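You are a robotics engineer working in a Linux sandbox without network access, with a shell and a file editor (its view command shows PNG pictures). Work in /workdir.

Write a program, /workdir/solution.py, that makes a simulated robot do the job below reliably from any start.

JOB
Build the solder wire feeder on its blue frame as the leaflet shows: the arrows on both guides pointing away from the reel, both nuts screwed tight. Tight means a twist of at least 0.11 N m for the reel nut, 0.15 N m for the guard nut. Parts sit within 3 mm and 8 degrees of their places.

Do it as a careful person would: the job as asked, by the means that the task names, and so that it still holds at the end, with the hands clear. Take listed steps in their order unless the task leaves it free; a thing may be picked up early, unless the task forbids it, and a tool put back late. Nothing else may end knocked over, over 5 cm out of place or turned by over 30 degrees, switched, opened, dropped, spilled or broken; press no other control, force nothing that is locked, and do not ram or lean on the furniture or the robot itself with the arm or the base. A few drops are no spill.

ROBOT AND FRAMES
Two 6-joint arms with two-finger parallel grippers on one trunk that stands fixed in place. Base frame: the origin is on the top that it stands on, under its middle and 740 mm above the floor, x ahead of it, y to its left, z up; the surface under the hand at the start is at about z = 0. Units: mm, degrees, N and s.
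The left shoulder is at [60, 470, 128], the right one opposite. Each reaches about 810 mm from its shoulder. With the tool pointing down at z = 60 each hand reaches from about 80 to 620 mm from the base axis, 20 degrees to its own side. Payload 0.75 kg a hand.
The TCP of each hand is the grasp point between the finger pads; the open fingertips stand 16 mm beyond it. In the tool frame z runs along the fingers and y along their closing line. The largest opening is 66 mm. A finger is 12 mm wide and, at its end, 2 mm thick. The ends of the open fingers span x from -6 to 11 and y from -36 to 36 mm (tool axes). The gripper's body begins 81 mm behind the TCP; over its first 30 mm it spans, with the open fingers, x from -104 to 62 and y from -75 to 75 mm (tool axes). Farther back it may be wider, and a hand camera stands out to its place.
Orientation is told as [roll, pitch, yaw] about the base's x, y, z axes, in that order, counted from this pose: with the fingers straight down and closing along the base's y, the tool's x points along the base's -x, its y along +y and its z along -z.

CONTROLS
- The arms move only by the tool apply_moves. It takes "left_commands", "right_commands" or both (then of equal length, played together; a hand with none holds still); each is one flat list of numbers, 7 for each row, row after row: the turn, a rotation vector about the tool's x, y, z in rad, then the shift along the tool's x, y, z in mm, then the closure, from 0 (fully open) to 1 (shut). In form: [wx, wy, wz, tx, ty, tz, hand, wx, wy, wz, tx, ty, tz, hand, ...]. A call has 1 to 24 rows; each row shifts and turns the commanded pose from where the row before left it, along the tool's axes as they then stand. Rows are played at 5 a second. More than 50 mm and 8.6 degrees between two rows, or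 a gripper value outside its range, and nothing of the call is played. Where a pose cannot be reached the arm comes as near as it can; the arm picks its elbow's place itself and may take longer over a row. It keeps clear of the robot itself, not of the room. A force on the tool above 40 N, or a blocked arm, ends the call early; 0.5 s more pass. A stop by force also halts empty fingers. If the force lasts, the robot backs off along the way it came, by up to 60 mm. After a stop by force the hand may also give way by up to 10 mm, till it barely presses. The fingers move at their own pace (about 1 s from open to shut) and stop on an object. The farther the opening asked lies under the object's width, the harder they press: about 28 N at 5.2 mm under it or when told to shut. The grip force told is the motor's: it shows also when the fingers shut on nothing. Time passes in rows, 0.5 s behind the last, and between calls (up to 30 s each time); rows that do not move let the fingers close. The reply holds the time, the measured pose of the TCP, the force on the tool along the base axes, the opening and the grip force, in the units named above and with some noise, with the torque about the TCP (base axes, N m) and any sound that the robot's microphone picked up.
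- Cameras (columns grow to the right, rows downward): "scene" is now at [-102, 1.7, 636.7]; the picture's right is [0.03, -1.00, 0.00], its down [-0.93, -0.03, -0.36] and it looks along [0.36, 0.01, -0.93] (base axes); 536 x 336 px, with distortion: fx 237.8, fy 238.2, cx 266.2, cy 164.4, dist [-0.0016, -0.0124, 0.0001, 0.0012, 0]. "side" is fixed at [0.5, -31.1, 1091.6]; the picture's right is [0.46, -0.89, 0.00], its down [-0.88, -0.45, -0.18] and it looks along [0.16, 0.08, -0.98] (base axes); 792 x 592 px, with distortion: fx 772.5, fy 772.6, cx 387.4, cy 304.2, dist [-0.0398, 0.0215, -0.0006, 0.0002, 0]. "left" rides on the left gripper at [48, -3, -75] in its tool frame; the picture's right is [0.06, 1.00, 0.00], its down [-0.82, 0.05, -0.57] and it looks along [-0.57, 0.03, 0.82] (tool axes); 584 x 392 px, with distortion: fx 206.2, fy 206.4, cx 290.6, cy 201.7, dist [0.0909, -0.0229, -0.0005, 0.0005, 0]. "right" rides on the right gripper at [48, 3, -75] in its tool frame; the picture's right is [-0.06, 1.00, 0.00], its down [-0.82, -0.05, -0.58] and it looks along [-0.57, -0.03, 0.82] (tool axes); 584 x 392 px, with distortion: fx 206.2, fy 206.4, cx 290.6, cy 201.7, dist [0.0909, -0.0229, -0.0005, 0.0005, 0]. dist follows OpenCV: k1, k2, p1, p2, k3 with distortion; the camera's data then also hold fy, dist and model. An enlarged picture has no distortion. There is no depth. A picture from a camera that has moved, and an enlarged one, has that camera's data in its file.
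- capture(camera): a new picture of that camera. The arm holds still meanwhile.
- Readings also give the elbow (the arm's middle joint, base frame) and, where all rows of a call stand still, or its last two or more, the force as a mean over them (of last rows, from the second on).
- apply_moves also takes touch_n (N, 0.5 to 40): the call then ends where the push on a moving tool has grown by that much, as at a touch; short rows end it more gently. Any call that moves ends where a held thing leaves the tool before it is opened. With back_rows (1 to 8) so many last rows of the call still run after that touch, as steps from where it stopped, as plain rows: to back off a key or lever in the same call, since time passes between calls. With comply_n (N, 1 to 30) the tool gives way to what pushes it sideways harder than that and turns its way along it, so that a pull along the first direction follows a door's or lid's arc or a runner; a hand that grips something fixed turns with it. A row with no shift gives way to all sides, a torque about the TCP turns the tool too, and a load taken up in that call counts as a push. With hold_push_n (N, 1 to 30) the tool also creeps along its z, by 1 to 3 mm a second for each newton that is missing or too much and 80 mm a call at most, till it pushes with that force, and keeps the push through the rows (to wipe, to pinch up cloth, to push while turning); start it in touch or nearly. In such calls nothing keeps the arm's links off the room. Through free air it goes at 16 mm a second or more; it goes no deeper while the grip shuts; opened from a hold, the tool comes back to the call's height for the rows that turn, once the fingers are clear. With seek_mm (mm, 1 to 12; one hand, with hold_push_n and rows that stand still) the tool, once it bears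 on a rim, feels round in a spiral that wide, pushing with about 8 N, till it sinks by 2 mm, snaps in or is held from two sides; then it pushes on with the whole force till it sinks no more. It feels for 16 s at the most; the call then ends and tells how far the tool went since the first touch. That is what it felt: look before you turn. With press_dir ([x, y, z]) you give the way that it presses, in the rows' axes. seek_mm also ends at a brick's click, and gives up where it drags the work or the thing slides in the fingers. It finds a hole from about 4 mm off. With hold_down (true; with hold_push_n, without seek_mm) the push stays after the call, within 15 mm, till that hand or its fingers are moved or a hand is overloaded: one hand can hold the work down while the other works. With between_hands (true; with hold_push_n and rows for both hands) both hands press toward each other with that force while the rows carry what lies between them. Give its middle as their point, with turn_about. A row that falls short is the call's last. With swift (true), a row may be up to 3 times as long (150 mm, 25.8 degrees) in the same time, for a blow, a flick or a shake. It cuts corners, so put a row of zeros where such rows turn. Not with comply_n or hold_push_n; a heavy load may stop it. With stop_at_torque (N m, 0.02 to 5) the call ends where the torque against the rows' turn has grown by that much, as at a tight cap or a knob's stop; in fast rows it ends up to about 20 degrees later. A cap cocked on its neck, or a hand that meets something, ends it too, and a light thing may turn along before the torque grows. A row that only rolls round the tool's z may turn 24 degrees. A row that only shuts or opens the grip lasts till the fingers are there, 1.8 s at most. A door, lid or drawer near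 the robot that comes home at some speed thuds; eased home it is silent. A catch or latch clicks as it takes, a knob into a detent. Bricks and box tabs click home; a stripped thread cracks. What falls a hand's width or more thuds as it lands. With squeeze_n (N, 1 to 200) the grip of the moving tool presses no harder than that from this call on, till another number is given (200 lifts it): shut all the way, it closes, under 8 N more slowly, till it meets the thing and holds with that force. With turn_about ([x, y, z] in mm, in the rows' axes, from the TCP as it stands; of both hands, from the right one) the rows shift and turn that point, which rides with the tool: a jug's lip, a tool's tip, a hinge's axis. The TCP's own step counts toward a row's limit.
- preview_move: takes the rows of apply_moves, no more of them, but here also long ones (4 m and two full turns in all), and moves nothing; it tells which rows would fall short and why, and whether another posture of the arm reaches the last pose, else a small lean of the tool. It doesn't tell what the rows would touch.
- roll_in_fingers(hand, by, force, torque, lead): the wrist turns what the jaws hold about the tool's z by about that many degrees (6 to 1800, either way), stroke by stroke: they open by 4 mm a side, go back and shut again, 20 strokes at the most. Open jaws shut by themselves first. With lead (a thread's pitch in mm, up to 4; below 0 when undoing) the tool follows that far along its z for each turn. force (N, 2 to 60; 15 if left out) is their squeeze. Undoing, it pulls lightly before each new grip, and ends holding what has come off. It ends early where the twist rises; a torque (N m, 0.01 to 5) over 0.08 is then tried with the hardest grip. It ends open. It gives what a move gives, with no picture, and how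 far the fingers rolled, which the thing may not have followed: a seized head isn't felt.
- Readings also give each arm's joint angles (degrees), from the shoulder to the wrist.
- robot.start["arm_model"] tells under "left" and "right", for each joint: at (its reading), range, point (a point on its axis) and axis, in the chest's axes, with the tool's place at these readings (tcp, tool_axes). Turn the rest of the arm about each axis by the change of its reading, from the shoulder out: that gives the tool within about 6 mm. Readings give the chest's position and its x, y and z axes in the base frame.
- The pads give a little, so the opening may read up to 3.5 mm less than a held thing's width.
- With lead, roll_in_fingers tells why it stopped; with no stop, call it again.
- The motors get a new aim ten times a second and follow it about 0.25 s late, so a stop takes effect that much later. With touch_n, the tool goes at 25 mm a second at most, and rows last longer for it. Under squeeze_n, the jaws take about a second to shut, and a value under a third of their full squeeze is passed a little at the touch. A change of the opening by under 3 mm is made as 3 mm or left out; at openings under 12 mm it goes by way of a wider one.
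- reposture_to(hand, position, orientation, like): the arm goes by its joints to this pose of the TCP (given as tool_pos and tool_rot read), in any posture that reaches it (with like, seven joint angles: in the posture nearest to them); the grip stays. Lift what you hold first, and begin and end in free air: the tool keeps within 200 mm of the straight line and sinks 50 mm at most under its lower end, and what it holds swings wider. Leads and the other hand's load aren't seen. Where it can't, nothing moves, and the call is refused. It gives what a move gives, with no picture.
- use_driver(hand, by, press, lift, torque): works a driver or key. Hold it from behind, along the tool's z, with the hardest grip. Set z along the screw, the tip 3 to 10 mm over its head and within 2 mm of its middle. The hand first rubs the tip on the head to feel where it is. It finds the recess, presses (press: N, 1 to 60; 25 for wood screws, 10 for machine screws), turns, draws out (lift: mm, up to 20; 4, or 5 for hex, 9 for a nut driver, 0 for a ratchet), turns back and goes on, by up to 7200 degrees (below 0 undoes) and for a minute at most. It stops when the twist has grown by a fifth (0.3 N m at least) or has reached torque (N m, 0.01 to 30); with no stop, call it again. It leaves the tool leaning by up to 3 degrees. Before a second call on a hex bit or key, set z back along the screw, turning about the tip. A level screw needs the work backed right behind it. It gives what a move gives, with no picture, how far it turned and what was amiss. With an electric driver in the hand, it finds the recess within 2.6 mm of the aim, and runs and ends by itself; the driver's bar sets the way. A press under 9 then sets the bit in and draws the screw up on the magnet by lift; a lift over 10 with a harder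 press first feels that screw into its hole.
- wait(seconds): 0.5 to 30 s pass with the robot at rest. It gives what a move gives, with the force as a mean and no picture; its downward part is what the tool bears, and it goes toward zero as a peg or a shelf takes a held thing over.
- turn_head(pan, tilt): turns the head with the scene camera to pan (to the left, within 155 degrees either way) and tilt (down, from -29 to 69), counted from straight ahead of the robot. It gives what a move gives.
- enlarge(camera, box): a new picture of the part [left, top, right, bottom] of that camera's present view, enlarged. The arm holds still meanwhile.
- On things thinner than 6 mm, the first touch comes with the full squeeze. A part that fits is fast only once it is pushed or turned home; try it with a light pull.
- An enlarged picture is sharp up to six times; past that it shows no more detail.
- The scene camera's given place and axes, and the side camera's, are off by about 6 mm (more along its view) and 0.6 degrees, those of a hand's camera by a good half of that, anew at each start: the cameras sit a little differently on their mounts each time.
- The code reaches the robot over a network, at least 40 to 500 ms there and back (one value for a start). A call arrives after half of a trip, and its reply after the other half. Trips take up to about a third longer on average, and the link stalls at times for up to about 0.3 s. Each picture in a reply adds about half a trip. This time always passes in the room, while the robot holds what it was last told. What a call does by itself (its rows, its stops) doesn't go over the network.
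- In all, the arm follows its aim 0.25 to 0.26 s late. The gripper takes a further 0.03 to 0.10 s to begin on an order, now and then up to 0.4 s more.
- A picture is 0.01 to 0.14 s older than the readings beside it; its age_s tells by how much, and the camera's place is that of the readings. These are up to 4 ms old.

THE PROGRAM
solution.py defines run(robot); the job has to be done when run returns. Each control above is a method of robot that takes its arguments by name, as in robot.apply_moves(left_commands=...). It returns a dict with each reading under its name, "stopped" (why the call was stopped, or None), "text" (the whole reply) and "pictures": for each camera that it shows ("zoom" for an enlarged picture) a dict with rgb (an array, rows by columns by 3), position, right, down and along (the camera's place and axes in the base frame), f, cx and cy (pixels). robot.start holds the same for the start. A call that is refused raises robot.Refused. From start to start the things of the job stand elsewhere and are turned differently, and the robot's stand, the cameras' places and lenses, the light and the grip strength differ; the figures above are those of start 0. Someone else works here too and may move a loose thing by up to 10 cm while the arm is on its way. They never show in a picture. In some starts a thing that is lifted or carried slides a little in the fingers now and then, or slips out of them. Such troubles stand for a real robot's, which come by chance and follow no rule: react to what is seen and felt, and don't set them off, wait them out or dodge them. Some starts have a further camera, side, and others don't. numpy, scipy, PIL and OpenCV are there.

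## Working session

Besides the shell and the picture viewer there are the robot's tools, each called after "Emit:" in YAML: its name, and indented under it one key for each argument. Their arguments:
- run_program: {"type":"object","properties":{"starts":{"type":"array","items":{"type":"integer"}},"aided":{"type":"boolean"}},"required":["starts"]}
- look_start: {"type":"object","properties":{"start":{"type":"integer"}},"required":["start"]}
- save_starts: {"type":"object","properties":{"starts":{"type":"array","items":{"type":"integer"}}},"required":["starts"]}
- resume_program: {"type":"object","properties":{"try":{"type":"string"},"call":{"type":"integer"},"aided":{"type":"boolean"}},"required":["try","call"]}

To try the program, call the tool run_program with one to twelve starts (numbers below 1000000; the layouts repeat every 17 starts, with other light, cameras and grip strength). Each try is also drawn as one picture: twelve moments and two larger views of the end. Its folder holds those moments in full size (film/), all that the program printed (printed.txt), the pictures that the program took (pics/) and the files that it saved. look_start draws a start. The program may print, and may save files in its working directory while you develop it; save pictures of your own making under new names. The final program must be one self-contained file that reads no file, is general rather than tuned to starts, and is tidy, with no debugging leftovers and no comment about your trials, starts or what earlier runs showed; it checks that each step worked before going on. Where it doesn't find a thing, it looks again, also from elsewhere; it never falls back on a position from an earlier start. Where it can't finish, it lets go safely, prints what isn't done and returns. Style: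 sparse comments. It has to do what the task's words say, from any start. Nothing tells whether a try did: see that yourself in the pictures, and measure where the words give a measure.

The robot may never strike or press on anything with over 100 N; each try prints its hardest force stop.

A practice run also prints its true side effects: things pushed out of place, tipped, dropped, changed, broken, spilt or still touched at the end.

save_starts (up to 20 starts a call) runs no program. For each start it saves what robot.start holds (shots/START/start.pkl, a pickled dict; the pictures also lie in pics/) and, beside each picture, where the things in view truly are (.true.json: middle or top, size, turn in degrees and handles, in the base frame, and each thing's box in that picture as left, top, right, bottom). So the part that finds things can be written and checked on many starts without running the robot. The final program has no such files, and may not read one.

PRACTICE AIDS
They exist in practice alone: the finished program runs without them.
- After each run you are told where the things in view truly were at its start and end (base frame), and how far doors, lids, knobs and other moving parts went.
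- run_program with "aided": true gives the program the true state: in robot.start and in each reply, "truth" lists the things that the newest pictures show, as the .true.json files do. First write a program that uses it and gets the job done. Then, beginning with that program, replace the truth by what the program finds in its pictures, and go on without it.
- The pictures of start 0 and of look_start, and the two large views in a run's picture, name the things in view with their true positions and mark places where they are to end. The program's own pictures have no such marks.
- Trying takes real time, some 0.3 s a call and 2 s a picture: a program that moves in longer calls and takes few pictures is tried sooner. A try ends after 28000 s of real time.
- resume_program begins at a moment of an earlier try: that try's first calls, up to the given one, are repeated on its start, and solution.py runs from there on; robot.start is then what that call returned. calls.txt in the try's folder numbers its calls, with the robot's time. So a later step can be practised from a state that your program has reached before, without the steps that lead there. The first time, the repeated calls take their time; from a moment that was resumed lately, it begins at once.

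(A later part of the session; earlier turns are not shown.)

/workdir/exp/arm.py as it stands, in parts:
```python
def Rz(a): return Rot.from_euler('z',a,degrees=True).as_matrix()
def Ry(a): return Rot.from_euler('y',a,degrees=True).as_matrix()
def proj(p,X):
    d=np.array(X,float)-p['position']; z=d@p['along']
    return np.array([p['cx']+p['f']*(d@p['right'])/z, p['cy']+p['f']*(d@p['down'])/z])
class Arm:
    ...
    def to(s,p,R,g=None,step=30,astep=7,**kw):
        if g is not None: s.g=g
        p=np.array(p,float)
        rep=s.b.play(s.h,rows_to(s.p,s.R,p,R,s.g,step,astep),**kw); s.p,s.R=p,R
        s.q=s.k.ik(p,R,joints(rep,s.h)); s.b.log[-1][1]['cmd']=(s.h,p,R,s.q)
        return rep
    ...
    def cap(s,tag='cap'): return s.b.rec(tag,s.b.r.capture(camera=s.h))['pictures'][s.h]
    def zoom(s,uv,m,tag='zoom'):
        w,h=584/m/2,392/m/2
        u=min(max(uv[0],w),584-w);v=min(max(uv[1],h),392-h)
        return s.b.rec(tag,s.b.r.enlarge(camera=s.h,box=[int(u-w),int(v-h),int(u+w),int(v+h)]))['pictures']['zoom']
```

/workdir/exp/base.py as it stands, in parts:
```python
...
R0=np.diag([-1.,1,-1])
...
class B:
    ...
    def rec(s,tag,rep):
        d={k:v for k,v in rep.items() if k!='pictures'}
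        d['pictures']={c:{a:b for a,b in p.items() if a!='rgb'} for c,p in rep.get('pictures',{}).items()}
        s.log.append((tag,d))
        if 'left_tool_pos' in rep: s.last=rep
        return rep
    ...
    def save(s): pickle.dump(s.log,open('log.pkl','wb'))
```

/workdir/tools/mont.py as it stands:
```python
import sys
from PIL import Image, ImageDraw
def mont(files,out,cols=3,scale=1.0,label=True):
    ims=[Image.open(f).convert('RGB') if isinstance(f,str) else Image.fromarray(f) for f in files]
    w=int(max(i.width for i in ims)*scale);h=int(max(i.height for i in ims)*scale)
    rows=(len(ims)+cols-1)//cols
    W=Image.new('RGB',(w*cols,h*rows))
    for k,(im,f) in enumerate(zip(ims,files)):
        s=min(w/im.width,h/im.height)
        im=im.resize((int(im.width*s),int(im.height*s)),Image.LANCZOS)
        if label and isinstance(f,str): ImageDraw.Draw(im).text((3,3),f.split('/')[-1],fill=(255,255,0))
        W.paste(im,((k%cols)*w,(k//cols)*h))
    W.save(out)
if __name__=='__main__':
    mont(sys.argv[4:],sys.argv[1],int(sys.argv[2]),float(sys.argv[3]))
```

View /tmp/a.png

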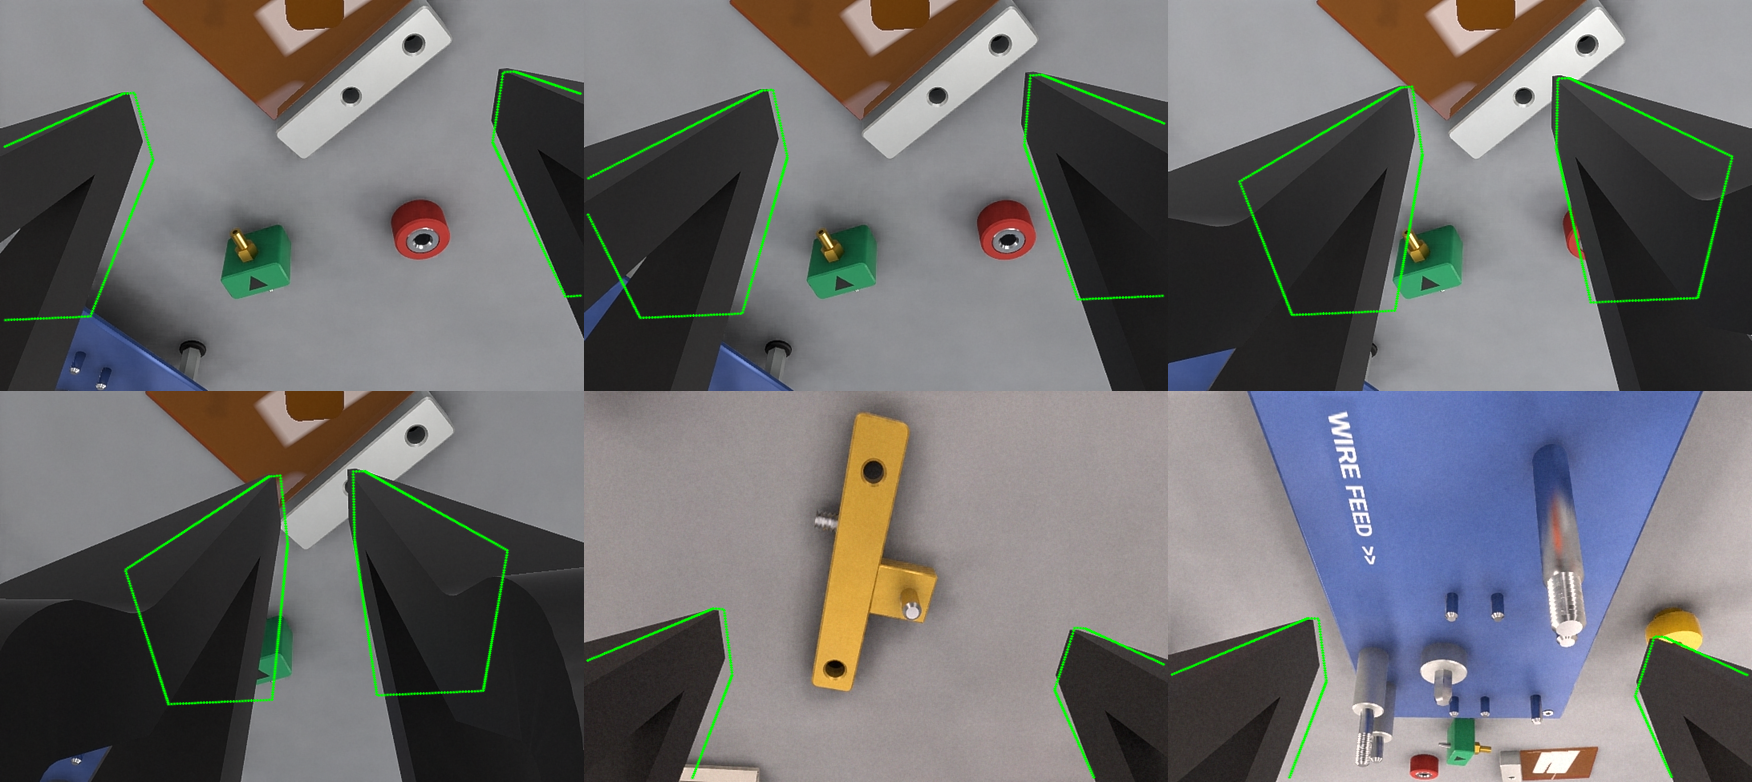

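```bash
cd /workdir; cat exp/base.py exp/kin.py exp/arm.py - > solution.py <<'EOF'
def Rx(a): return Rot.from_euler('x',a,degrees=True).as_matrix()
def run(robot):
    b=B(robot); L=Arm(b,'left'); Rr=Arm(b,'right')
    tr={t['name']:t for t in robot.start['truth']}
    F=np.array(tr['feeder frame']['centre'])
    L.to([300,350,250],R0);Rr.to([300,-350,250],R0)
    for A,s in ((L,1),(Rr,-1)):
        c=np.array([F[0]+10,F[1]+15*s,150])
        for yaw,pit,rol in ((0,0,0),(60*s,0,0),(0,0,0),(-90*s,0,0),(-170*s,0,0),(-90*s,25,0),(-90*s,0,20),(-90*s,0,-20),(0,-15,0)):
            A.to(c,Rz(yaw)@R0@Ry(-pit)@Rx(rol),step=45,astep=8.4); A.cap('cal')
        best=max(((min(np.hypot(t['centre'][0]-x,t['centre'][1]-y)-max(t['size'][:2])/2 for t in tr.values() if t['name']!='leaflet')-.15*np.hypot(x-F[0],y-F[1]),x,y) for x in range(130,300,10) for y in range(100*s,330*s,10*s)))
        p=np.array([best[1],best[2],120.]); print(best)
        A.to(p,Rz(-90*s)@R0)
        for g in (0,.35,.7):
            A.to(A.p,A.R,g); A.to(A.p,A.R,g); A.cap('fw'); A.zoom((290,200),2.5,'fing')
        A.to(p-[0,0,85],A.R)
        for z in (26,22,19,16,13,10,7,4,0,-4):
            A.to([p[0],p[1],z],A.R); r=b.last; print(z,r[A.h+'_tool_pos'],r[A.h+'_contact_force'])
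        A.cap('touch')
        A.to(p+[0,0,30],A.R,0); A.to([300,350*s,250],R0)
    if 'side' in robot.start['pictures']:
        for spin in (0,90):
            Rr.to([250,-100,230],Rx(90)@R0@Rz(spin),.5)
            c=robot.start['pictures']['side']; u,v=proj(c,[250,-200,230])
            b.rec('grip',robot.enlarge(camera='side',box=[int(u-170),int(v-127),int(u+170),int(v+127)]))
    L.to([100,330,230],Rz(-100)@R0@Ry(-40)); L.cap('mast')
    b.save()
EOF
```

```text
(no output)
```

Emit:
run_program:
  starts: [0,10,13]
  aided: true

```text
start 0: the program ran to its end; ended at 113 s after 98 calls; force stops 5, the hardest at 48 N; side effects: none; picture: runs/006_start0/film.png
truly, at the start (base frame, mm): feeder frame middle [161.0, 27.0, 46.0], turned -93.0 degrees; cork brake disc middle [319.0, 338.0, 6.0], turned 90.0 degrees; wire reel middle [107.0, 189.0, 18.0], turned 138.0 degrees; pinch lever middle [212.0, 419.0, 13.0], turned 114.0 degrees; drive roller middle [306.0, 23.0, 8.0], turned -45.0 degrees; pinch roller middle [98.0, -141.0, 8.0], turned 74.0 degrees; inlet guide middle [8.0, 132.0, 14.0], turned 153.0 degrees; outlet guide middle [219.0, -160.0, 14.0], turned -83.0 degrees; roller guard middle [307.0, -246.0, 7.0], turned -171.0 degrees; reel nut middle [187.0, 242.0, 10.0], turned 171.0 degrees; guard nut middle [42.0, -161.0, 10.0], turned -105.0 degrees; leaflet middle [473.0, 64.0, 133.0], turned -89.0 degrees; terminal block middle [519.0, -298.0, 13.0], turned -95.0 degrees; terminal block middle [522.0, -371.0, 13.0], turned -85.0 degrees; terminal block middle [517.0, -439.0, 13.0], turned -91.0 degrees
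truly, at the end (base frame, mm): feeder frame middle [161.0, 27.0, 46.0], turned -93.0 degrees; cork brake disc middle [319.0, 338.0, 6.0], turned 90.0 degrees; wire reel middle [107.0, 189.0, 18.0], turned 138.0 degrees; pinch lever middle [212.0, 419.0, 13.0], turned 114.0 degrees; drive roller middle [306.0, 23.0, 8.0], turned -45.0 degrees; pinch roller middle [98.0, -141.0, 8.0], turned 74.0 degrees; inlet guide middle [8.0, 132.0, 14.0], turned 153.0 degrees; outlet guide middle [219.0, -160.0, 14.0], turned -83.0 degrees; roller guard middle [265.0, -224.0, 7.0], turned 177.0 degrees; reel nut middle [187.0, 242.0, 10.0], turned 171.0 degrees; guard nut middle [42.0, -161.0, 10.0], turned -105.0 degrees; leaflet middle [473.0, 64.0, 133.0], turned -89.0 degrees; terminal block middle [519.0, -298.0, 13.0], turned -95.0 degrees; terminal block middle [522.0, -371.0, 13.0], turned -85.0 degrees; corner bracket middle [468.0, 504.0, 22.0], turned -92.0 degrees; terminal block middle [517.0, -439.0, 13.0], turned -91.0 degrees
(np.float64(68.10621681761074), 290, 180)
26 [291.3, 177.5, 32.2] [-0.2, -0.8, 2.8]
22 [291.4, 177.4, 27.5] [0.4, -0.6, 2.0]
19 [291.5, 177.5, 24.0] [0.7, -1.4, 0.9]
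16 [292.1, 176.8, 20.9] [0.2, -1.3, 2.4]
13 [292.3, 176.5, 18.1] [-0.5, -0.1, 2.0]
10 [292.4, 176.3, 16.1] [0.3, -0.6, 5.4]
7 [292.6, 176.3, 16.1] [-0.7, 1.3, 10.7]
4 [292.8, 176.3, 16.0] [-2.4, 3.4, 18.3]
0 [292.9, 176.3, 16.0] [-4.5, 5.4, 23.8]
-4 [293.0, 176.3, 15.8] [-6.4, 9.5, 34.5]
STOP stopped in row 1 (left hand): the force on the tool passed its limit at 48 N (the readings are from after the stop); the commanded pose is now the measured one
(np.float64(97.08899649944473), 130, -320)
26 [133.5, -317.9, 28.5] [0.8, 0.4, 1.9]
22 [134.2, -316.4, 23.9] [1.8, 0.5, 2.6]
19 [134.5, -316.1, 21.7] [-0.3, -0.2, 1.8]
16 [134.4, -315.9, 18.9] [1.2, 1.2, 1.3]
13 [134.2, -315.8, 15.9] [0.7, 1.2, 2.2]
10 [134.2, -316.2, 14.3] [0.9, -4.2, 15.3]
STOP stopped in row 1 (right hand): the force on the tool passed its limit at 40 N (the readings are from after the stop); the commanded pose is now the measured one
7 [134.2, -316.1, 14.2] [0.5, -1.1, 3.7]
4 [134.5, -316.1, 14.2] [-3.9, -9.1, 25.3]
STOP stopped in row 1 (right hand): the force on the tool passed its limit at 45 N (the readings are from after the stop); the commanded pose is now the measured one
0 [134.2, -316.1, 14.2] [-1.2, -0.3, 4.8]
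-4 [134.5, -316.1, 14.2] [-5.2, -9.2, 27.4]
STOP stopped in row 2 (right hand): the force on the tool passed its limit at 44 N (the readings are from after the stop); the commanded pose is now the measured one
STOP stopped in row 13 (right hand): the force on the tool passed its limit at 46 N (the readings are from after the stop); the commanded pose is now the measured one

start 10: the program crashed; ended at 123 s after 94 calls; force stops 6, the hardest at 48 N; side effects: none; picture: runs/006_start10/film.png
truly, at the start (base frame, mm): feeder frame middle [193.0, 83.0, 46.0], turned 166.0 degrees; cork brake disc middle [378.0, 88.0, 6.0], turned 17.0 degrees; wire reel middle [389.0, 278.0, 18.0], turned 125.0 degrees; pinch lever middle [206.0, 428.0, 13.0], turned 102.0 degrees; drive roller middle [374.0, 192.0, 8.0], turned 4.0 degrees; pinch roller middle [328.0, -86.0, 8.0], turned 175.0 degrees; inlet guide middle [262.0, -93.0, 14.0], turned -75.0 degrees; outlet guide middle [197.0, -43.0, 14.0], turned -127.0 degrees; roller guard middle [323.0, -228.0, 7.0], turned -137.0 degrees; reel nut middle [224.0, 243.0, 10.0], turned -100.0 degrees; guard nut middle [404.0, 1.0, 10.0], turned -153.0 degrees; leaflet middle [565.0, 135.0, 133.0], turned -86.0 degrees; terminal block middle [619.0, -298.0, 13.0], turned -95.0 degrees
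truly, at the end (base frame, mm): feeder frame middle [193.0, 83.0, 46.0], turned 166.0 degrees; cork brake disc middle [378.0, 88.0, 6.0], turned 17.0 degrees; wire reel middle [389.0, 278.0, 18.0], turned 125.0 degrees; pinch lever middle [206.0, 428.0, 13.0], turned 102.0 degrees; drive roller middle [374.0, 192.0, 8.0], turned 4.0 degrees; pinch roller middle [328.0, -86.0, 8.0], turned 175.0 degrees; inlet guide middle [262.0, -93.0, 14.0], turned -75.0 degrees; outlet guide middle [197.0, -43.0, 14.0], turned -127.0 degrees; roller guard middle [323.0, -228.0, 7.0], turned -137.0 degrees; reel nut middle [224.0, 243.0, 10.0], turned -100.0 degrees; guard nut middle [404.0, 1.0, 10.0], turned -153.0 degrees; leaflet middle [565.0, 135.0, 133.0], turned -86.0 degrees; corner bracket middle [568.0, 504.0, 22.0], turned -92.0 degrees; corner bracket middle [567.0, 558.0, 22.0], turned -89.0 degrees; corner bracket middle [613.0, 510.0, 22.0], turned -85.0 degrees; spare bracket bin middle [590.0, 560.0, 35.0], turned -88.0 degrees
 [-0.5, -2.1, 2.2]
16 [132.5, 297.3, 19.9] [-1.0, -1.1, 1.3]
13 [132.6, 296.7, 17.6] [0.1, 0.5, 9.4]
10 [132.7, 296.7, 17.4] [-3.5, 7.9, 28.9]
STOP stopped in row 1 (left hand): the force on the tool passed its limit at 41 N (the readings are from after the stop); the commanded pose is now the measured one
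7 [132.7, 296.7, 17.6] [-0.4, 1.6, 8.3]
4 [132.8, 296.7, 17.5] [-2.9, 8.0, 20.6]
STOP stopped in row 1 (left hand): the force on the tool passed its limit at 40 N (the readings are from after the stop); the commanded pose is now the measured one
0 [132.8, 296.7, 17.6] [-0.8, 1.6, 8.1]
-4 [132.9, 296.6, 17.4] [-4.2, 10.6, 30.0]
(np.float64(110.12179768570503), 130, -320)
26 [154.0, -320.1, 18.4] [-5.2, -4.6, 21.0]
STOP stopped in row 1 (right hand): the force on the tool passed its limit at 47 N (the readings are from after the stop); the commanded pose is now the measured one
22 [154.1, -320.1, 18.4] [-3.4, -2.5, 8.5]
19 [154.2, -320.1, 18.4] [-6.8, -7.1, 21.2]
16 [154.3, -320.0, 18.3] [-11.6, -12.3, 35.2]
STOP stopped in row 1 (right hand): the force on the tool passed its limit at 40 N (the readings are from after the stop); the commanded pose is now the measured one
13 [154.1, -320.1, 18.5] [-3.9, -1.2, 6.9]
10 [154.1, -320.1, 18.4] [-8.8, -7.1, 22.7]
STOP stopped in row 1 (right hand): the force on the tool passed its limit at 43 N (the readings are from after the stop); the commanded pose is now the measured one
7 [154.1, -320.0, 18.4] [-3.2, -1.3, 8.0]
4 [154.1, -320.0, 18.4] [-5.8, -6.7, 21.0]
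STOP stopped in row 1 (right hand): the force on the tool passed its limit at 48 N (the readings are from after the stop); the commanded pose is now the measured one
0 [154.1, -320.0, 18.4] [-3.8, -2.0, 7.9]
-4 [154.2, -320.0, 18.3] [-9.8, -10.2, 29.5]
Traceback (most recent call last):
  File "solution.py", line 111, in run
    b.rec('grip',robot.enlarge(camera='side',box=[int(u-170),int(v-127),int(u+170),int(v+127)]))
                 ~~~~~~~~~~~~~^^^^^^^^^^^^^^^^^^^^^^^^^^^^^^^^^^^^^^^^^^^^^^^^^^^^^^^^^^^^^^^^^
Refused: -1 is not a number from 0 to 592

start 13: the program ran to its end; ended at 134 s after 98 calls; force stops 2, the hardest at 43 N; side effects: none; picture: runs/006_start13/film.png
truly, at the start (base frame, mm): feeder frame middle [200.0, 79.0, 46.0], turned -1.0 degrees; cork brake disc middle [194.0, 342.0, 6.0], turned 149.0 degrees; wire reel middle [288.0, 339.0, 18.0], turned -62.0 degrees; pinch lever middle [358.0, 499.0, 13.0], turned 138.0 degrees; drive roller middle [203.0, -195.0, 8.0], turned -44.0 degrees; pinch roller middle [189.0, -126.0, 8.0], turned 109.0 degrees; inlet guide middle [56.0, -299.0, 14.0], turned -133.0 degrees; outlet guide middle [55.0, -98.0, 14.0], turned 48.0 degrees; roller guard middle [287.0, -83.0, 7.0], turned -118.0 degrees; reel nut middle [241.0, 184.0, 10.0], turned -88.0 degrees; guard nut middle [197.0, -273.0, 10.0], turned 6.0 degrees; leaflet middle [508.0, 198.0, 133.0], turned -92.0 degrees; terminal block middle [569.0, -298.0, 13.0], turned -95.0 degrees; terminal block middle [572.0, -371.0, 13.0], turned -85.0 degrees
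truly, at the end (base frame, mm): feeder frame middle [200.0, 79.0, 46.0], turned -1.0 degrees; cork brake disc middle [194.0, 342.0, 6.0], turned 149.0 degrees; wire reel middle [288.0, 339.0, 18.0], turned -62.0 degrees; pinch lever middle [358.0, 499.0, 13.0], turned 138.0 degrees; drive roller middle [203.0, -195.0, 8.0], turned -44.0 degrees; pinch roller middle [189.0, -126.0, 8.0], turned 109.0 degrees; inlet guide middle [56.0, -299.0, 14.0], turned -133.0 degrees; outlet guide middle [55.0, -98.0, 14.0], turned 48.0 degrees; roller guard middle [287.0, -83.0, 7.0], turned -118.0 degrees; reel nut middle [241.0, 184.0, 10.0], turned -88.0 degrees; guard nut middle [197.0, -273.0, 10.0], turned 6.0 degrees; leaflet middle [508.0, 198.0, 133.0], turned -92.0 degrees; terminal block middle [569.0, -298.0, 13.0], turned -95.0 degrees
(np.float64(55.056908475876995), 130, 250)
26 [131.6, 246.1, 30.4] [0.0, -0.9, 1.8]
22 [132.1, 245.5, 26.1] [0.6, -0.7, 2.3]
19 [131.9, 246.0, 22.4] [0.7, -0.4, 1.8]
16 [132.0, 245.5, 19.7] [1.0, -1.2, 2.3]
13 [131.8, 246.3, 16.4] [0.9, 0.0, 2.9]
10 [132.0, 245.9, 15.5] [-0.7, 3.9, 14.4]
7 [132.2, 245.9, 15.4] [-1.9, 5.8, 27.1]
STOP stopped in row 1 (left hand): the force on the tool passed its limit at 43 N (the readings are from after the stop); the commanded pose is now the measured one
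4 [131.9, 245.9, 15.5] [-0.9, 1.1, 1.7]
0 [132.2, 246.3, 15.4] [-3.0, 6.4, 19.8]
STOP stopped in row 1 (left hand): the force on the tool passed its limit at 43 N (the readings are from after the stop); the commanded pose is now the measured one
-4 [132.0, 246.3, 15.4] [-1.1, -1.6, 3.2]
(np.float64(35.231036942337816), 290, -240)
26 [312.3, -238.6, 46.1] [-0.5, 0.4, 1.8]
22 [313.1, -237.8, 42.5] [0.0, 1.0, 1.5]
19 [313.6, -238.2, 39.5] [0.9, 1.3, 2.4]
16 [314.4, -237.4, 36.5] [-0.5, 0.9, 0.9]
13 [314.7, -237.3, 34.1] [0.4, -0.1, 1.1]
10 [315.1, -237.9, 31.1] [0.3, 0.6, 2.1]
7 [315.6, -237.3, 27.9] [0.2, -0.2, 2.1]
4 [316.3, -237.8, 24.9] [0.0, 0.2, 1.5]
0 [316.9, -237.4, 20.7] [0.4, 0.7, 0.9]
-4 [317.5, -237.9, 19.1] [-3.1, -1.3, 10.7]
```

```bash
cd /workdir; ls runs; d=$(ls -d runs/*start0 | tail -1); cat $d/printed.txt; f=($d/pics/*zoom.png); python3 tools/mont.py /tmp/a.png 3 0.8 ${f[@]:6:2} $(ls $d/pics/*left.png | tail -1)
```

```text
002_start7
003_start7
004_start4
005_start4
006_start0
006_start10
006_start13
(np.float64(68.10621681761074), 290, 180)
26 [291.3, 177.5, 32.2] [-0.2, -0.8, 2.8]
22 [291.4, 177.4, 27.5] [0.4, -0.6, 2.0]
19 [291.5, 177.5, 24.0] [0.7, -1.4, 0.9]
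16 [292.1, 176.8, 20.9] [0.2, -1.3, 2.4]
13 [292.3, 176.5, 18.1] [-0.5, -0.1, 2.0]
10 [292.4, 176.3, 16.1] [0.3, -0.6, 5.4]
7 [292.6, 176.3, 16.1] [-0.7, 1.3, 10.7]
4 [292.8, 176.3, 16.0] [-2.4, 3.4, 18.3]
0 [292.9, 176.3, 16.0] [-4.5, 5.4, 23.8]
-4 [293.0, 176.3, 15.8] [-6.4, 9.5, 34.5]
STOP stopped in row 1 (left hand): the force on the tool passed its limit at 48 N (the readings are from after the stop); the commanded pose is now the measured one
(np.float64(97.08899649944473), 130, -320)
26 [133.5, -317.9, 28.5] [0.8, 0.4, 1.9]
22 [134.2, -316.4, 23.9] [1.8, 0.5, 2.6]
19 [134.5, -316.1, 21.7] [-0.3, -0.2, 1.8]
16 [134.4, -315.9, 18.9] [1.2, 1.2, 1.3]
13 [134.2, -315.8, 15.9] [0.7, 1.2, 2.2]
10 [134.2, -316.2, 14.3] [0.9, -4.2, 15.3]
STOP stopped in row 1 (right hand): the force on the tool passed its limit at 40 N (the readings are from after the stop); the commanded pose is now the measured one
7 [134.2, -316.1, 14.2] [0.5, -1.1, 3.7]
4 [134.5, -316.1, 14.2] [-3.9, -9.1, 25.3]
STOP stopped in row 1 (right hand): the force on the tool passed its limit at 45 N (the readings are from after the stop); the commanded pose is now the measured one
0 [134.2, -316.1, 14.2] [-1.2, -0.3, 4.8]
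-4 [134.5, -316.1, 14.2] [-5.2, -9.2, 27.4]
STOP stopped in row 2 (right hand): the force on the tool passed its limit at 44 N (the readings are from after the stop); the commanded pose is now the measured one
STOP stopped in row 13 (right hand): the force on the tool passed its limit at 46 N (the readings are from after the stop); the commanded pose is now the measured one
```

View /tmp/a.png

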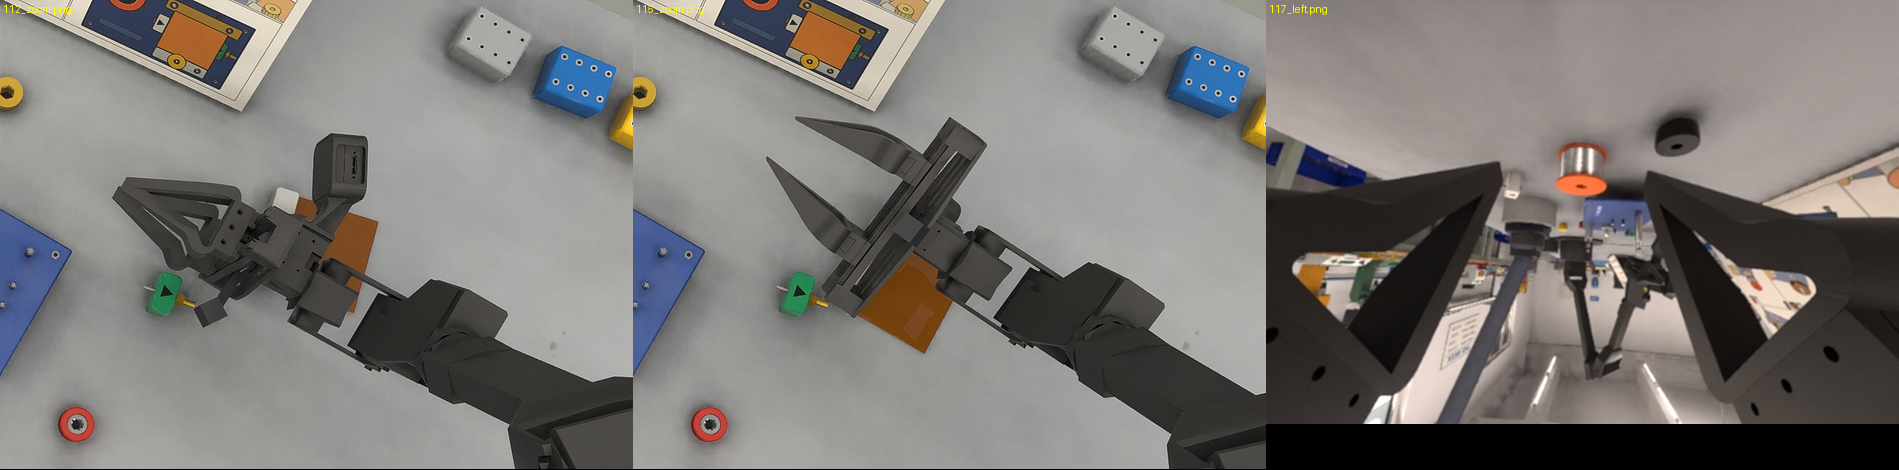

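```bash
cd /workdir; ls -la . src tools exp runs; cat src/a_geom.py src/b_shape.py src/c_view.py
```

```text
.:
total 44
drwxr-xr-x  9 agent agent 4096 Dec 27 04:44 .
drwxr-xr-x 22 root  root  4096 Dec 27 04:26 ..
drwxr-xr-x  2 agent agent 4096 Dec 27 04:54 exp
drwxr-xr-x  2 agent agent 4096 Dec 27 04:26 pics
drwxr-xr-x  9 agent agent 4096 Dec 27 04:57 runs
drwxr-xr-x 19 agent agent 4096 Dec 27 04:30 shots
-rw-r--r--  1 agent agent 5951 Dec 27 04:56 solution.py
drwxr-xr-x  2 agent agent 4096 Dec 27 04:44 src
drwxr-xr-x  3 agent agent 4096 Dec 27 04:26 start0
drwxr-xr-x  2 agent agent 4096 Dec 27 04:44 tools

exp:
total 36
drwxr-xr-x 2 agent agent  4096 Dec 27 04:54 .
drwxr-xr-x 9 agent agent  4096 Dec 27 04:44 ..
-rw-r--r-- 1 agent agent  1333 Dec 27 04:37 arm.py
-rw-r--r-- 1 agent agent  1649 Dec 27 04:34 base.py
-rw-r--r-- 1 agent agent  1338 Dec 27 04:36 kin.py
-rw-r--r-- 1 agent agent   457 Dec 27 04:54 mount4.pkl
-rw-r--r-- 1 agent agent 10810 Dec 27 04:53 parts1.pkl

runs:
total 36
drwxr-xr-x 9 agent agent 4096 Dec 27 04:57 .
drwxr-xr-x 9 agent agent 4096 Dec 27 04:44 ..
drwxr-xr-x 4 agent agent 4096 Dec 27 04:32 002_start7
drwxr-xr-x 4 agent agent 4096 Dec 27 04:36 003_start7
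drwxr-xr-x 4 agent agent 4096 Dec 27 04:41 004_start4
drwxr-xr-x 4 agent agent 4096 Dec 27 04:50 005_start4
drwxr-xr-x 4 agent agent 4096 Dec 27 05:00 006_start0
drwxr-xr-x 4 agent agent 4096 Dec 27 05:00 006_start10
drwxr-xr-x 4 agent agent 4096 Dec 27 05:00 006_start13

src:
total 24
drwxr-xr-x 2 agent agent 4096 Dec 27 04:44 .
drwxr-xr-x 9 agent agent 4096 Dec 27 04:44 ..
-rw-r--r-- 1 agent agent 1304 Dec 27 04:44 a_geom.py
-rw-r--r-- 1 agent agent 3851 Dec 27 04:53 b_shape.py
-rw-r--r-- 1 agent agent 7823 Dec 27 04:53 c_view.py

tools:
total 24
drwxr-xr-x 2 agent agent 4096 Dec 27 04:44 .
drwxr-xr-x 9 agent agent 4096 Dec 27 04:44 ..
-rw-r--r-- 1 agent agent 3431 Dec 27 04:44 dev.py
-rw-r--r-- 1 agent agent  765 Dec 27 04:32 mont.py
-rw-r--r-- 1 agent agent 5645 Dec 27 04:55 pmodels.py
"""Builds the solder wire feeder with two arms, guided by the head and hand cameras."""
import itertools
import re

import cv2
import numpy as np
from scipy.spatial import ConvexHull
from scipy.spatial.transform import Rotation


# ---------------------------------------------------------------- poses (4 x 4, mm and degrees)

def pose(p=(0, 0, 0), rot=None):
    T = np.eye(4)
    T[:3, 3] = p
    if rot is not None:
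        T[:3, :3] = rot
    return T


def turn(x=0, y=0, z=0):
    return pose(rot=Rotation.from_euler("xyz", [x, y, z], degrees=True).as_matrix())


def shift(x=0, y=0, z=0):
    return pose((x, y, z))


def inv(T):
    return pose(-T[:3, :3].T @ T[:3, 3], T[:3, :3].T)


def apply(T, X):
    return np.asarray(X, float) @ T[:3, :3].T + T[:3, 3]


def twist(T):
    return np.r_[T[:3, 3], np.degrees(Rotation.from_matrix(T[:3, :3]).as_rotvec())]


def untwist(d):
    return pose(d[:3], Rotation.from_rotvec(np.radians(d[3:])).as_matrix())


def yaw_of(T):
    return np.degrees(np.arctan2(T[1, 0] - T[0, 1], T[0, 0] + T[1, 1]))


def tilt_of(T):
    return np.degrees(np.arccos(np.clip(T[2, 2], -1, 1)))


def wrap(a, period=360):
    return (a + period / 2) % period - period / 2


def norm(v):
    return np.linalg.norm(v, axis=-1)


DOWN = pose(rot=np.diag([-1.0, 1.0, -1.0]))


# ---------------------------------------------------------------- shapes made of convex solids

def ring(x, y, z, r, n=24, phase=0):
    a = np.radians(phase + np.arange(n) * 360 / n)
    return np.c_[x + r * np.cos(a), y + r * np.sin(a), np.full(n, float(z))]


def lathe(x, y, profile, n=24, phase=0):
    return np.vstack([ring(x, y, z, r, n, phase) for r, z in profile])


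def rect(x0, x1, y0, y1, z, corner=0.0):
    if not corner:
        return np.array([[x0, y0, z], [x1, y0, z], [x1, y1, z], [x0, y1, z]], float)
    centres = [(x1 - corner, y1 - corner), (x0 + corner, y1 - corner), (x0 + corner, y0 + corner), (x1 - corner, y0 + corner)]
    return np.vstack([ring(x, y, z, corner, 8, 90 * k)[:3] for k, (x, y) in enumerate(centres)])


def block(x0, x1, y0, y1, z0, z1, bevel=0.0, corner=0.0):
    if not bevel:
        return np.vstack([rect(x0, x1, y0, y1, z, corner) for z in (z0, z1)])
    inner = [rect(x0 + bevel, x1 - bevel, y0 + bevel, y1 - bevel, z, corner / 2) for z in (z0, z1)]
    return np.vstack(inner + [rect(x0, x1, y0, y1, z, corner) for z in (z0 + bevel, z1 - bevel)])


def rod(x0, x1, y, z, r0, r1):
    return lathe(-z, y, [(r0, x0), (r1, x1)], 12)[:, [2, 1, 0]] * [1, 1, -1]


class Shape:
    """Solids give outlines and hide things; marks are closed lines on them, bores lie just under a top.

    Each comes with a weight that tells how well its edges show in a picture.
    """

    def __init__(self, solids, marks=(), bores=()):
        self.first_bore = sum(len(v) for v, _ in [*solids, *marks])
        marks = [*marks, *bores]
        groups = [v for v, _ in solids] + [v for v, _ in marks]
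        ends = np.cumsum([len(v) for v in groups])
        index = [np.arange(e - len(v), e) for e, v in zip(ends, groups)]
        self.points = np.vstack(groups)
        self.solids = [(i, w) for i, (_, w) in zip(index, solids)]
        self.marks = [(i, w) for i, (_, w) in zip(index[len(solids):], marks)]
        self.planes = [np.unique(ConvexHull(v).equations.round(4), axis=0) for v, _ in solids]
        self.balls = [(v.mean(0), norm(v - v.mean(0)).max()) for v, _ in solids]

    def hides(self, eye, X, margin=-0.05, skip=None):
        """Which of the points X are out of sight from eye (both in the shape's own frame)."""
        hidden = np.zeros(len(X), bool)
        ray = X - eye
        unit = ray / norm(ray)[:, None]
        for k, (planes, (centre, radius)) in enumerate(zip(self.planes, self.balls)):
            near = ~hidden & (norm(np.cross(unit, centre - eye)) < radius + 2 * abs(margin))
            if skip is not None:
                near &= skip != k
            if not near.any():
                continue
            height = planes[:, :3] @ eye + planes[:, 3] - margin
            rate = ray[near] @ planes[:, :3].T
            t = -height / np.where(np.abs(rate) < 1e-9, 1e-9, rate)
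            enter = np.where(rate < 0, t, 0).max(1)
            leave = np.where(rate >= 0, t, 1).min(1)
            hidden[np.flatnonzero(near)[enter < leave]] = True
        return hidden

    def edges(self, view, T):
        """Vertex pairs of the outlines and marks, with their weights and solids (-1 for marks)."""
        cam = apply(inv(view.pose) @ T, self.points)
        out = []
        for k, (index, weight) in enumerate(self.solids):
            if weight and cam[index, 2].min() > 3:
                flat = (cam[index, :2] / cam[index, 2:]).astype(np.float32)
                loop = index[cv2.convexHull(flat, returnPoints=False).ravel()]
                out.append(np.c_[loop, np.roll(loop, -1), np.tile([weight, k], (len(loop), 1))])
        for index, weight in self.marks:
            if cam[index, 2].min() > 3:
                out.append(np.c_[index, np.roll(index, -1), np.tile([weight, -1], (len(index), 1))])
        return np.vstack(out) if out else np.zeros((0, 4))


# ---------------------------------------------------------------- pictures and edge fitting

class View:
    """A picture with its lens, and its camera's pose as the robot reads it."""

    def __init__(self, picture):
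        self.rgb = np.asarray(picture["rgb"], np.float32)
        self.smooth = cv2.GaussianBlur(self.rgb, (0, 0), 0.7)
        axes = np.array([picture["right"], picture["down"], picture["along"]], float).T
        self.pose = pose(picture["position"], Rotation.from_matrix(axes).as_matrix())
        self.f = np.array([picture["f"], picture.get("fy", picture["f"])], float)
        self.centre = np.array([picture["cx"], picture["cy"]], float)
        self.dist = np.array(picture.get("dist", np.zeros(5)), float)
        self.size = np.array(self.rgb.shape[1::-1])

    def pixels(self, X):
        cam = apply(inv(self.pose), X)
        x, y = np.moveaxis(np.clip(cam[..., :2] / np.maximum(cam[..., 2:], 1e-3), -1.75, 1.75), -1, 0)
        k1, k2, p1, p2, k3 = self.dist
        r2 = x * x + y * y
        held = np.minimum(r2, 3.0)
        gain = 1 + held * (k1 + held * (k2 + held * k3))
        bent = [x * gain + 2 * p1 * x * y + p2 * (r2 + 2 * x * x), y * gain + p1 * (r2 + 2 * y * y) + 2 * p2 * x * y]
        return np.stack(bent, -1) * self.f + self.centre

    def rays(self, uv):
        lens = np.array([[self.f[0], 0, self.centre[0]], [0, self.f[1], self.centre[1]], [0, 0, 1]])
        flat = cv2.undistortPoints(np.array(uv, float).reshape(-1, 1, 2), lens, self.dist).reshape(-1, 2)
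        return np.c_[flat, np.ones(len(flat))] @ self.pose[:3, :3].T

    def on_plane(self, uv, z, T=np.eye(4)):
        """Where pixels meet the plane at height z of the frame T, in that frame."""
        eye, rays = apply(inv(T), self.pose[:3, 3]), self.rays(uv) @ T[:3, :3]
        return eye + rays * ((z - eye[2]) / np.minimum(rays[:, 2], -1e-3))[:, None]

    def inside(self, uv, margin=0):
        return np.all((uv >= margin) & (uv <= self.size - 1 - margin), axis=-1)

    def sample(self, image, uv):
        uv = uv.astype(np.float32)
        return cv2.remap(image, uv[..., 0], uv[..., 1], cv2.INTER_LINEAR, borderMode=cv2.BORDER_REPLICATE)


class Trace:
    """Points on a shape's visible edges in one view, and the picture's edges across each of them."""

    def __init__(self, shape, T, view, others=(), spacing=4.0):
        self.view = view
        edges = shape.edges(view, T)
        i, j = edges[:, 0].astype(int), edges[:, 1].astype(int)
        world = apply(T, shape.points)
        depth = apply(inv(view.pose), world)[:, 2]
        span = norm(world[i] - world[j]) * view.f[0] / np.minimum(depth[i], depth[j]).clip(40)
        span = np.where(span < 30, norm(view.pixels(world[i]) - view.pixels(world[j])), span)
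        total = np.r_[0, np.cumsum(span)]
        at = np.arange(spacing / 2, total[-1], spacing)
        e = np.searchsorted(total, at, side="right") - 1
        t = (at - total[e]) / span[e]
        X = world[i[e]] * (1 - t[:, None]) + world[j[e]] * t[:, None]
        keep = view.inside(view.pixels(X), 3)
        eye = view.pose[:3, 3]
        raised = apply(inv(T), X) + np.outer(i[e] >= shape.first_bore, [0, 0, 1.5])
        keep[keep] = ~shape.hides(apply(inv(T), eye), raised[keep], skip=edges[e[keep], 3])
        for other, To, margin in others:
            keep[keep] = ~other.hides(apply(inv(To), eye), apply(inv(To), X[keep]), margin)
        e, X = e[keep], X[keep]
        self.i, self.j, self.t = i[e], j[e], t[keep]
        self.weight, self.solid = edges[e, 2], edges[e, 3].astype(int)
        self.local = apply(inv(T), X)
        self.uv = view.pixels(X)
        way = world[self.j] - world[self.i]
        along = view.pixels(X + 0.1 * way / norm(way)[:, None]) - self.uv
        self.along = along / norm(along)[:, None].clip(1e-9)
        self.normal = self.along[:, ::-1] * [1, -1]
        self.px_per_mm = view.f[0] / norm(X - eye)

    def search(self, reach, key=None):
        """Offsets and strengths of the edges within reach pixels; key is the thing's colour map."""
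        steps = np.arange(-int(reach) - 3, int(reach) + 4, dtype=float)
        line = self.uv[:, None] + self.normal[:, None] * steps[:, None]
        strips = [self.view.sample(self.view.smooth, line + self.along[:, None] * d) for d in (-1.5, 0, 1.5)]
        colour = np.mean(strips, axis=0)
        slope = norm(colour[:, 2:] - colour[:, :-2])
        left, mid, right = slope[:, :-2], slope[:, 1:-1], slope[:, 2:]
        peak = (mid >= left) & (mid > right) & self.view.inside(line[:, 2:-2], 1)
        self.offsets = steps[2:-2] + 0.5 * (left - right) / np.minimum(left - 2 * mid + right, -1e-6) * peak
        contrast = mid / (12 + 0.12 * colour[:, 2:-2].max(-1))
        self.strength = peak * contrast ** 2 / (1 + contrast ** 2)
        if key is not None:
            inner = self.view.sample(key, line)
            drop = (inner[:, :-4] - inner[:, 4:]).clip(0, 1)
            self.strength *= np.where(self.solid[:, None] >= 0, 0.3 + 0.7 * np.sqrt(drop), 1)

    def match(self, T, sigma):
        """Distance of each point to its likeliest edge (px) and how well that edge fits, from 0 to 1."""
        moved = ((self.view.pixels(apply(T, self.local)) - self.uv) * self.normal).sum(1)
        gap = self.offsets - moved[:, None]
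        merit = self.strength * np.exp(-0.5 * (gap / np.reshape(sigma, (-1, 1))) ** 2)
        best = merit.argmax(1)
        rows = np.arange(len(best))
        return gap[rows, best], merit[rows, best]

    def jacobian(self, T, axes):
        """Pixels across the edge for each mm and degree that the thing moves along and about axes."""
        X = apply(T, self.local)
        here = self.view.pixels(X)
        grad = np.stack([((self.view.pixels(X + 0.01 * a) - here) * self.normal).sum(1) * 100 for a in axes[:3, :3].T], 1)
        return np.c_[grad, np.radians(np.cross(apply(inv(axes), X), grad))]


class Fit:
    """Moves a shape from the pose prior until its edges lie on those of the pictures.

    spread is the prior's uncertainty (3 x mm, 3 x degrees) along and about axes.
    """

    def __init__(self, shape, views, prior, spread, axes=None, others=(), reach=(3, 1.2, 0.5), key=None, start=None):
        axes = prior if axes is None else axes
        stiffness = np.diag(1 / np.square(np.asarray(spread, float)))
        T = prior if start is None else start
        self.pose, self.score, self.count, self.spread = T, 0.0, 0, np.asarray(spread, float)
        for mm in reach:
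            traces = [t for t in (Trace(shape, T, v, others) for v in views) if len(t.uv) > 3]
            if not traces:
                self.score = 0.0
                return
            for t in traces:
                t.reach = float(np.clip(mm * np.median(t.px_per_mm), 2.0, 40))
                t.search(t.reach * 1.5, key(t.view) if key else None)
            for narrow in (0.8, 0.6, 0.45, 0.35, 0.35):
                H = stiffness.copy()
                g = -stiffness @ twist(inv(axes) @ T @ inv(prior) @ axes)
                for t in traces:
                    gap, merit = t.match(T, max(t.reach * narrow, 0.8))
                    J = t.jacobian(T, axes)
                    w = 0.25 * merit * t.weight / (0.3 ** 2 + (0.12 * t.px_per_mm) ** 2 + (0.1 * t.reach) ** 2)
                    H += J.T @ (J * w[:, None])
                    g += J.T @ (w * gap)
                T = axes @ untwist(np.linalg.solve(H, g)) @ inv(axes) @ T
        merit = np.concatenate([t.match(T, np.hypot(0.7, 0.2 * t.px_per_mm))[1] for t in traces])
        weight = np.concatenate([t.weight for t in traces])
        self.pose, self.traces, self.count = T, traces, len(weight)
        self.score = float(merit @ weight / weight.sum())
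        self.cov = np.linalg.inv(H)
        self.spread = np.sqrt(np.diag(self.cov))
```

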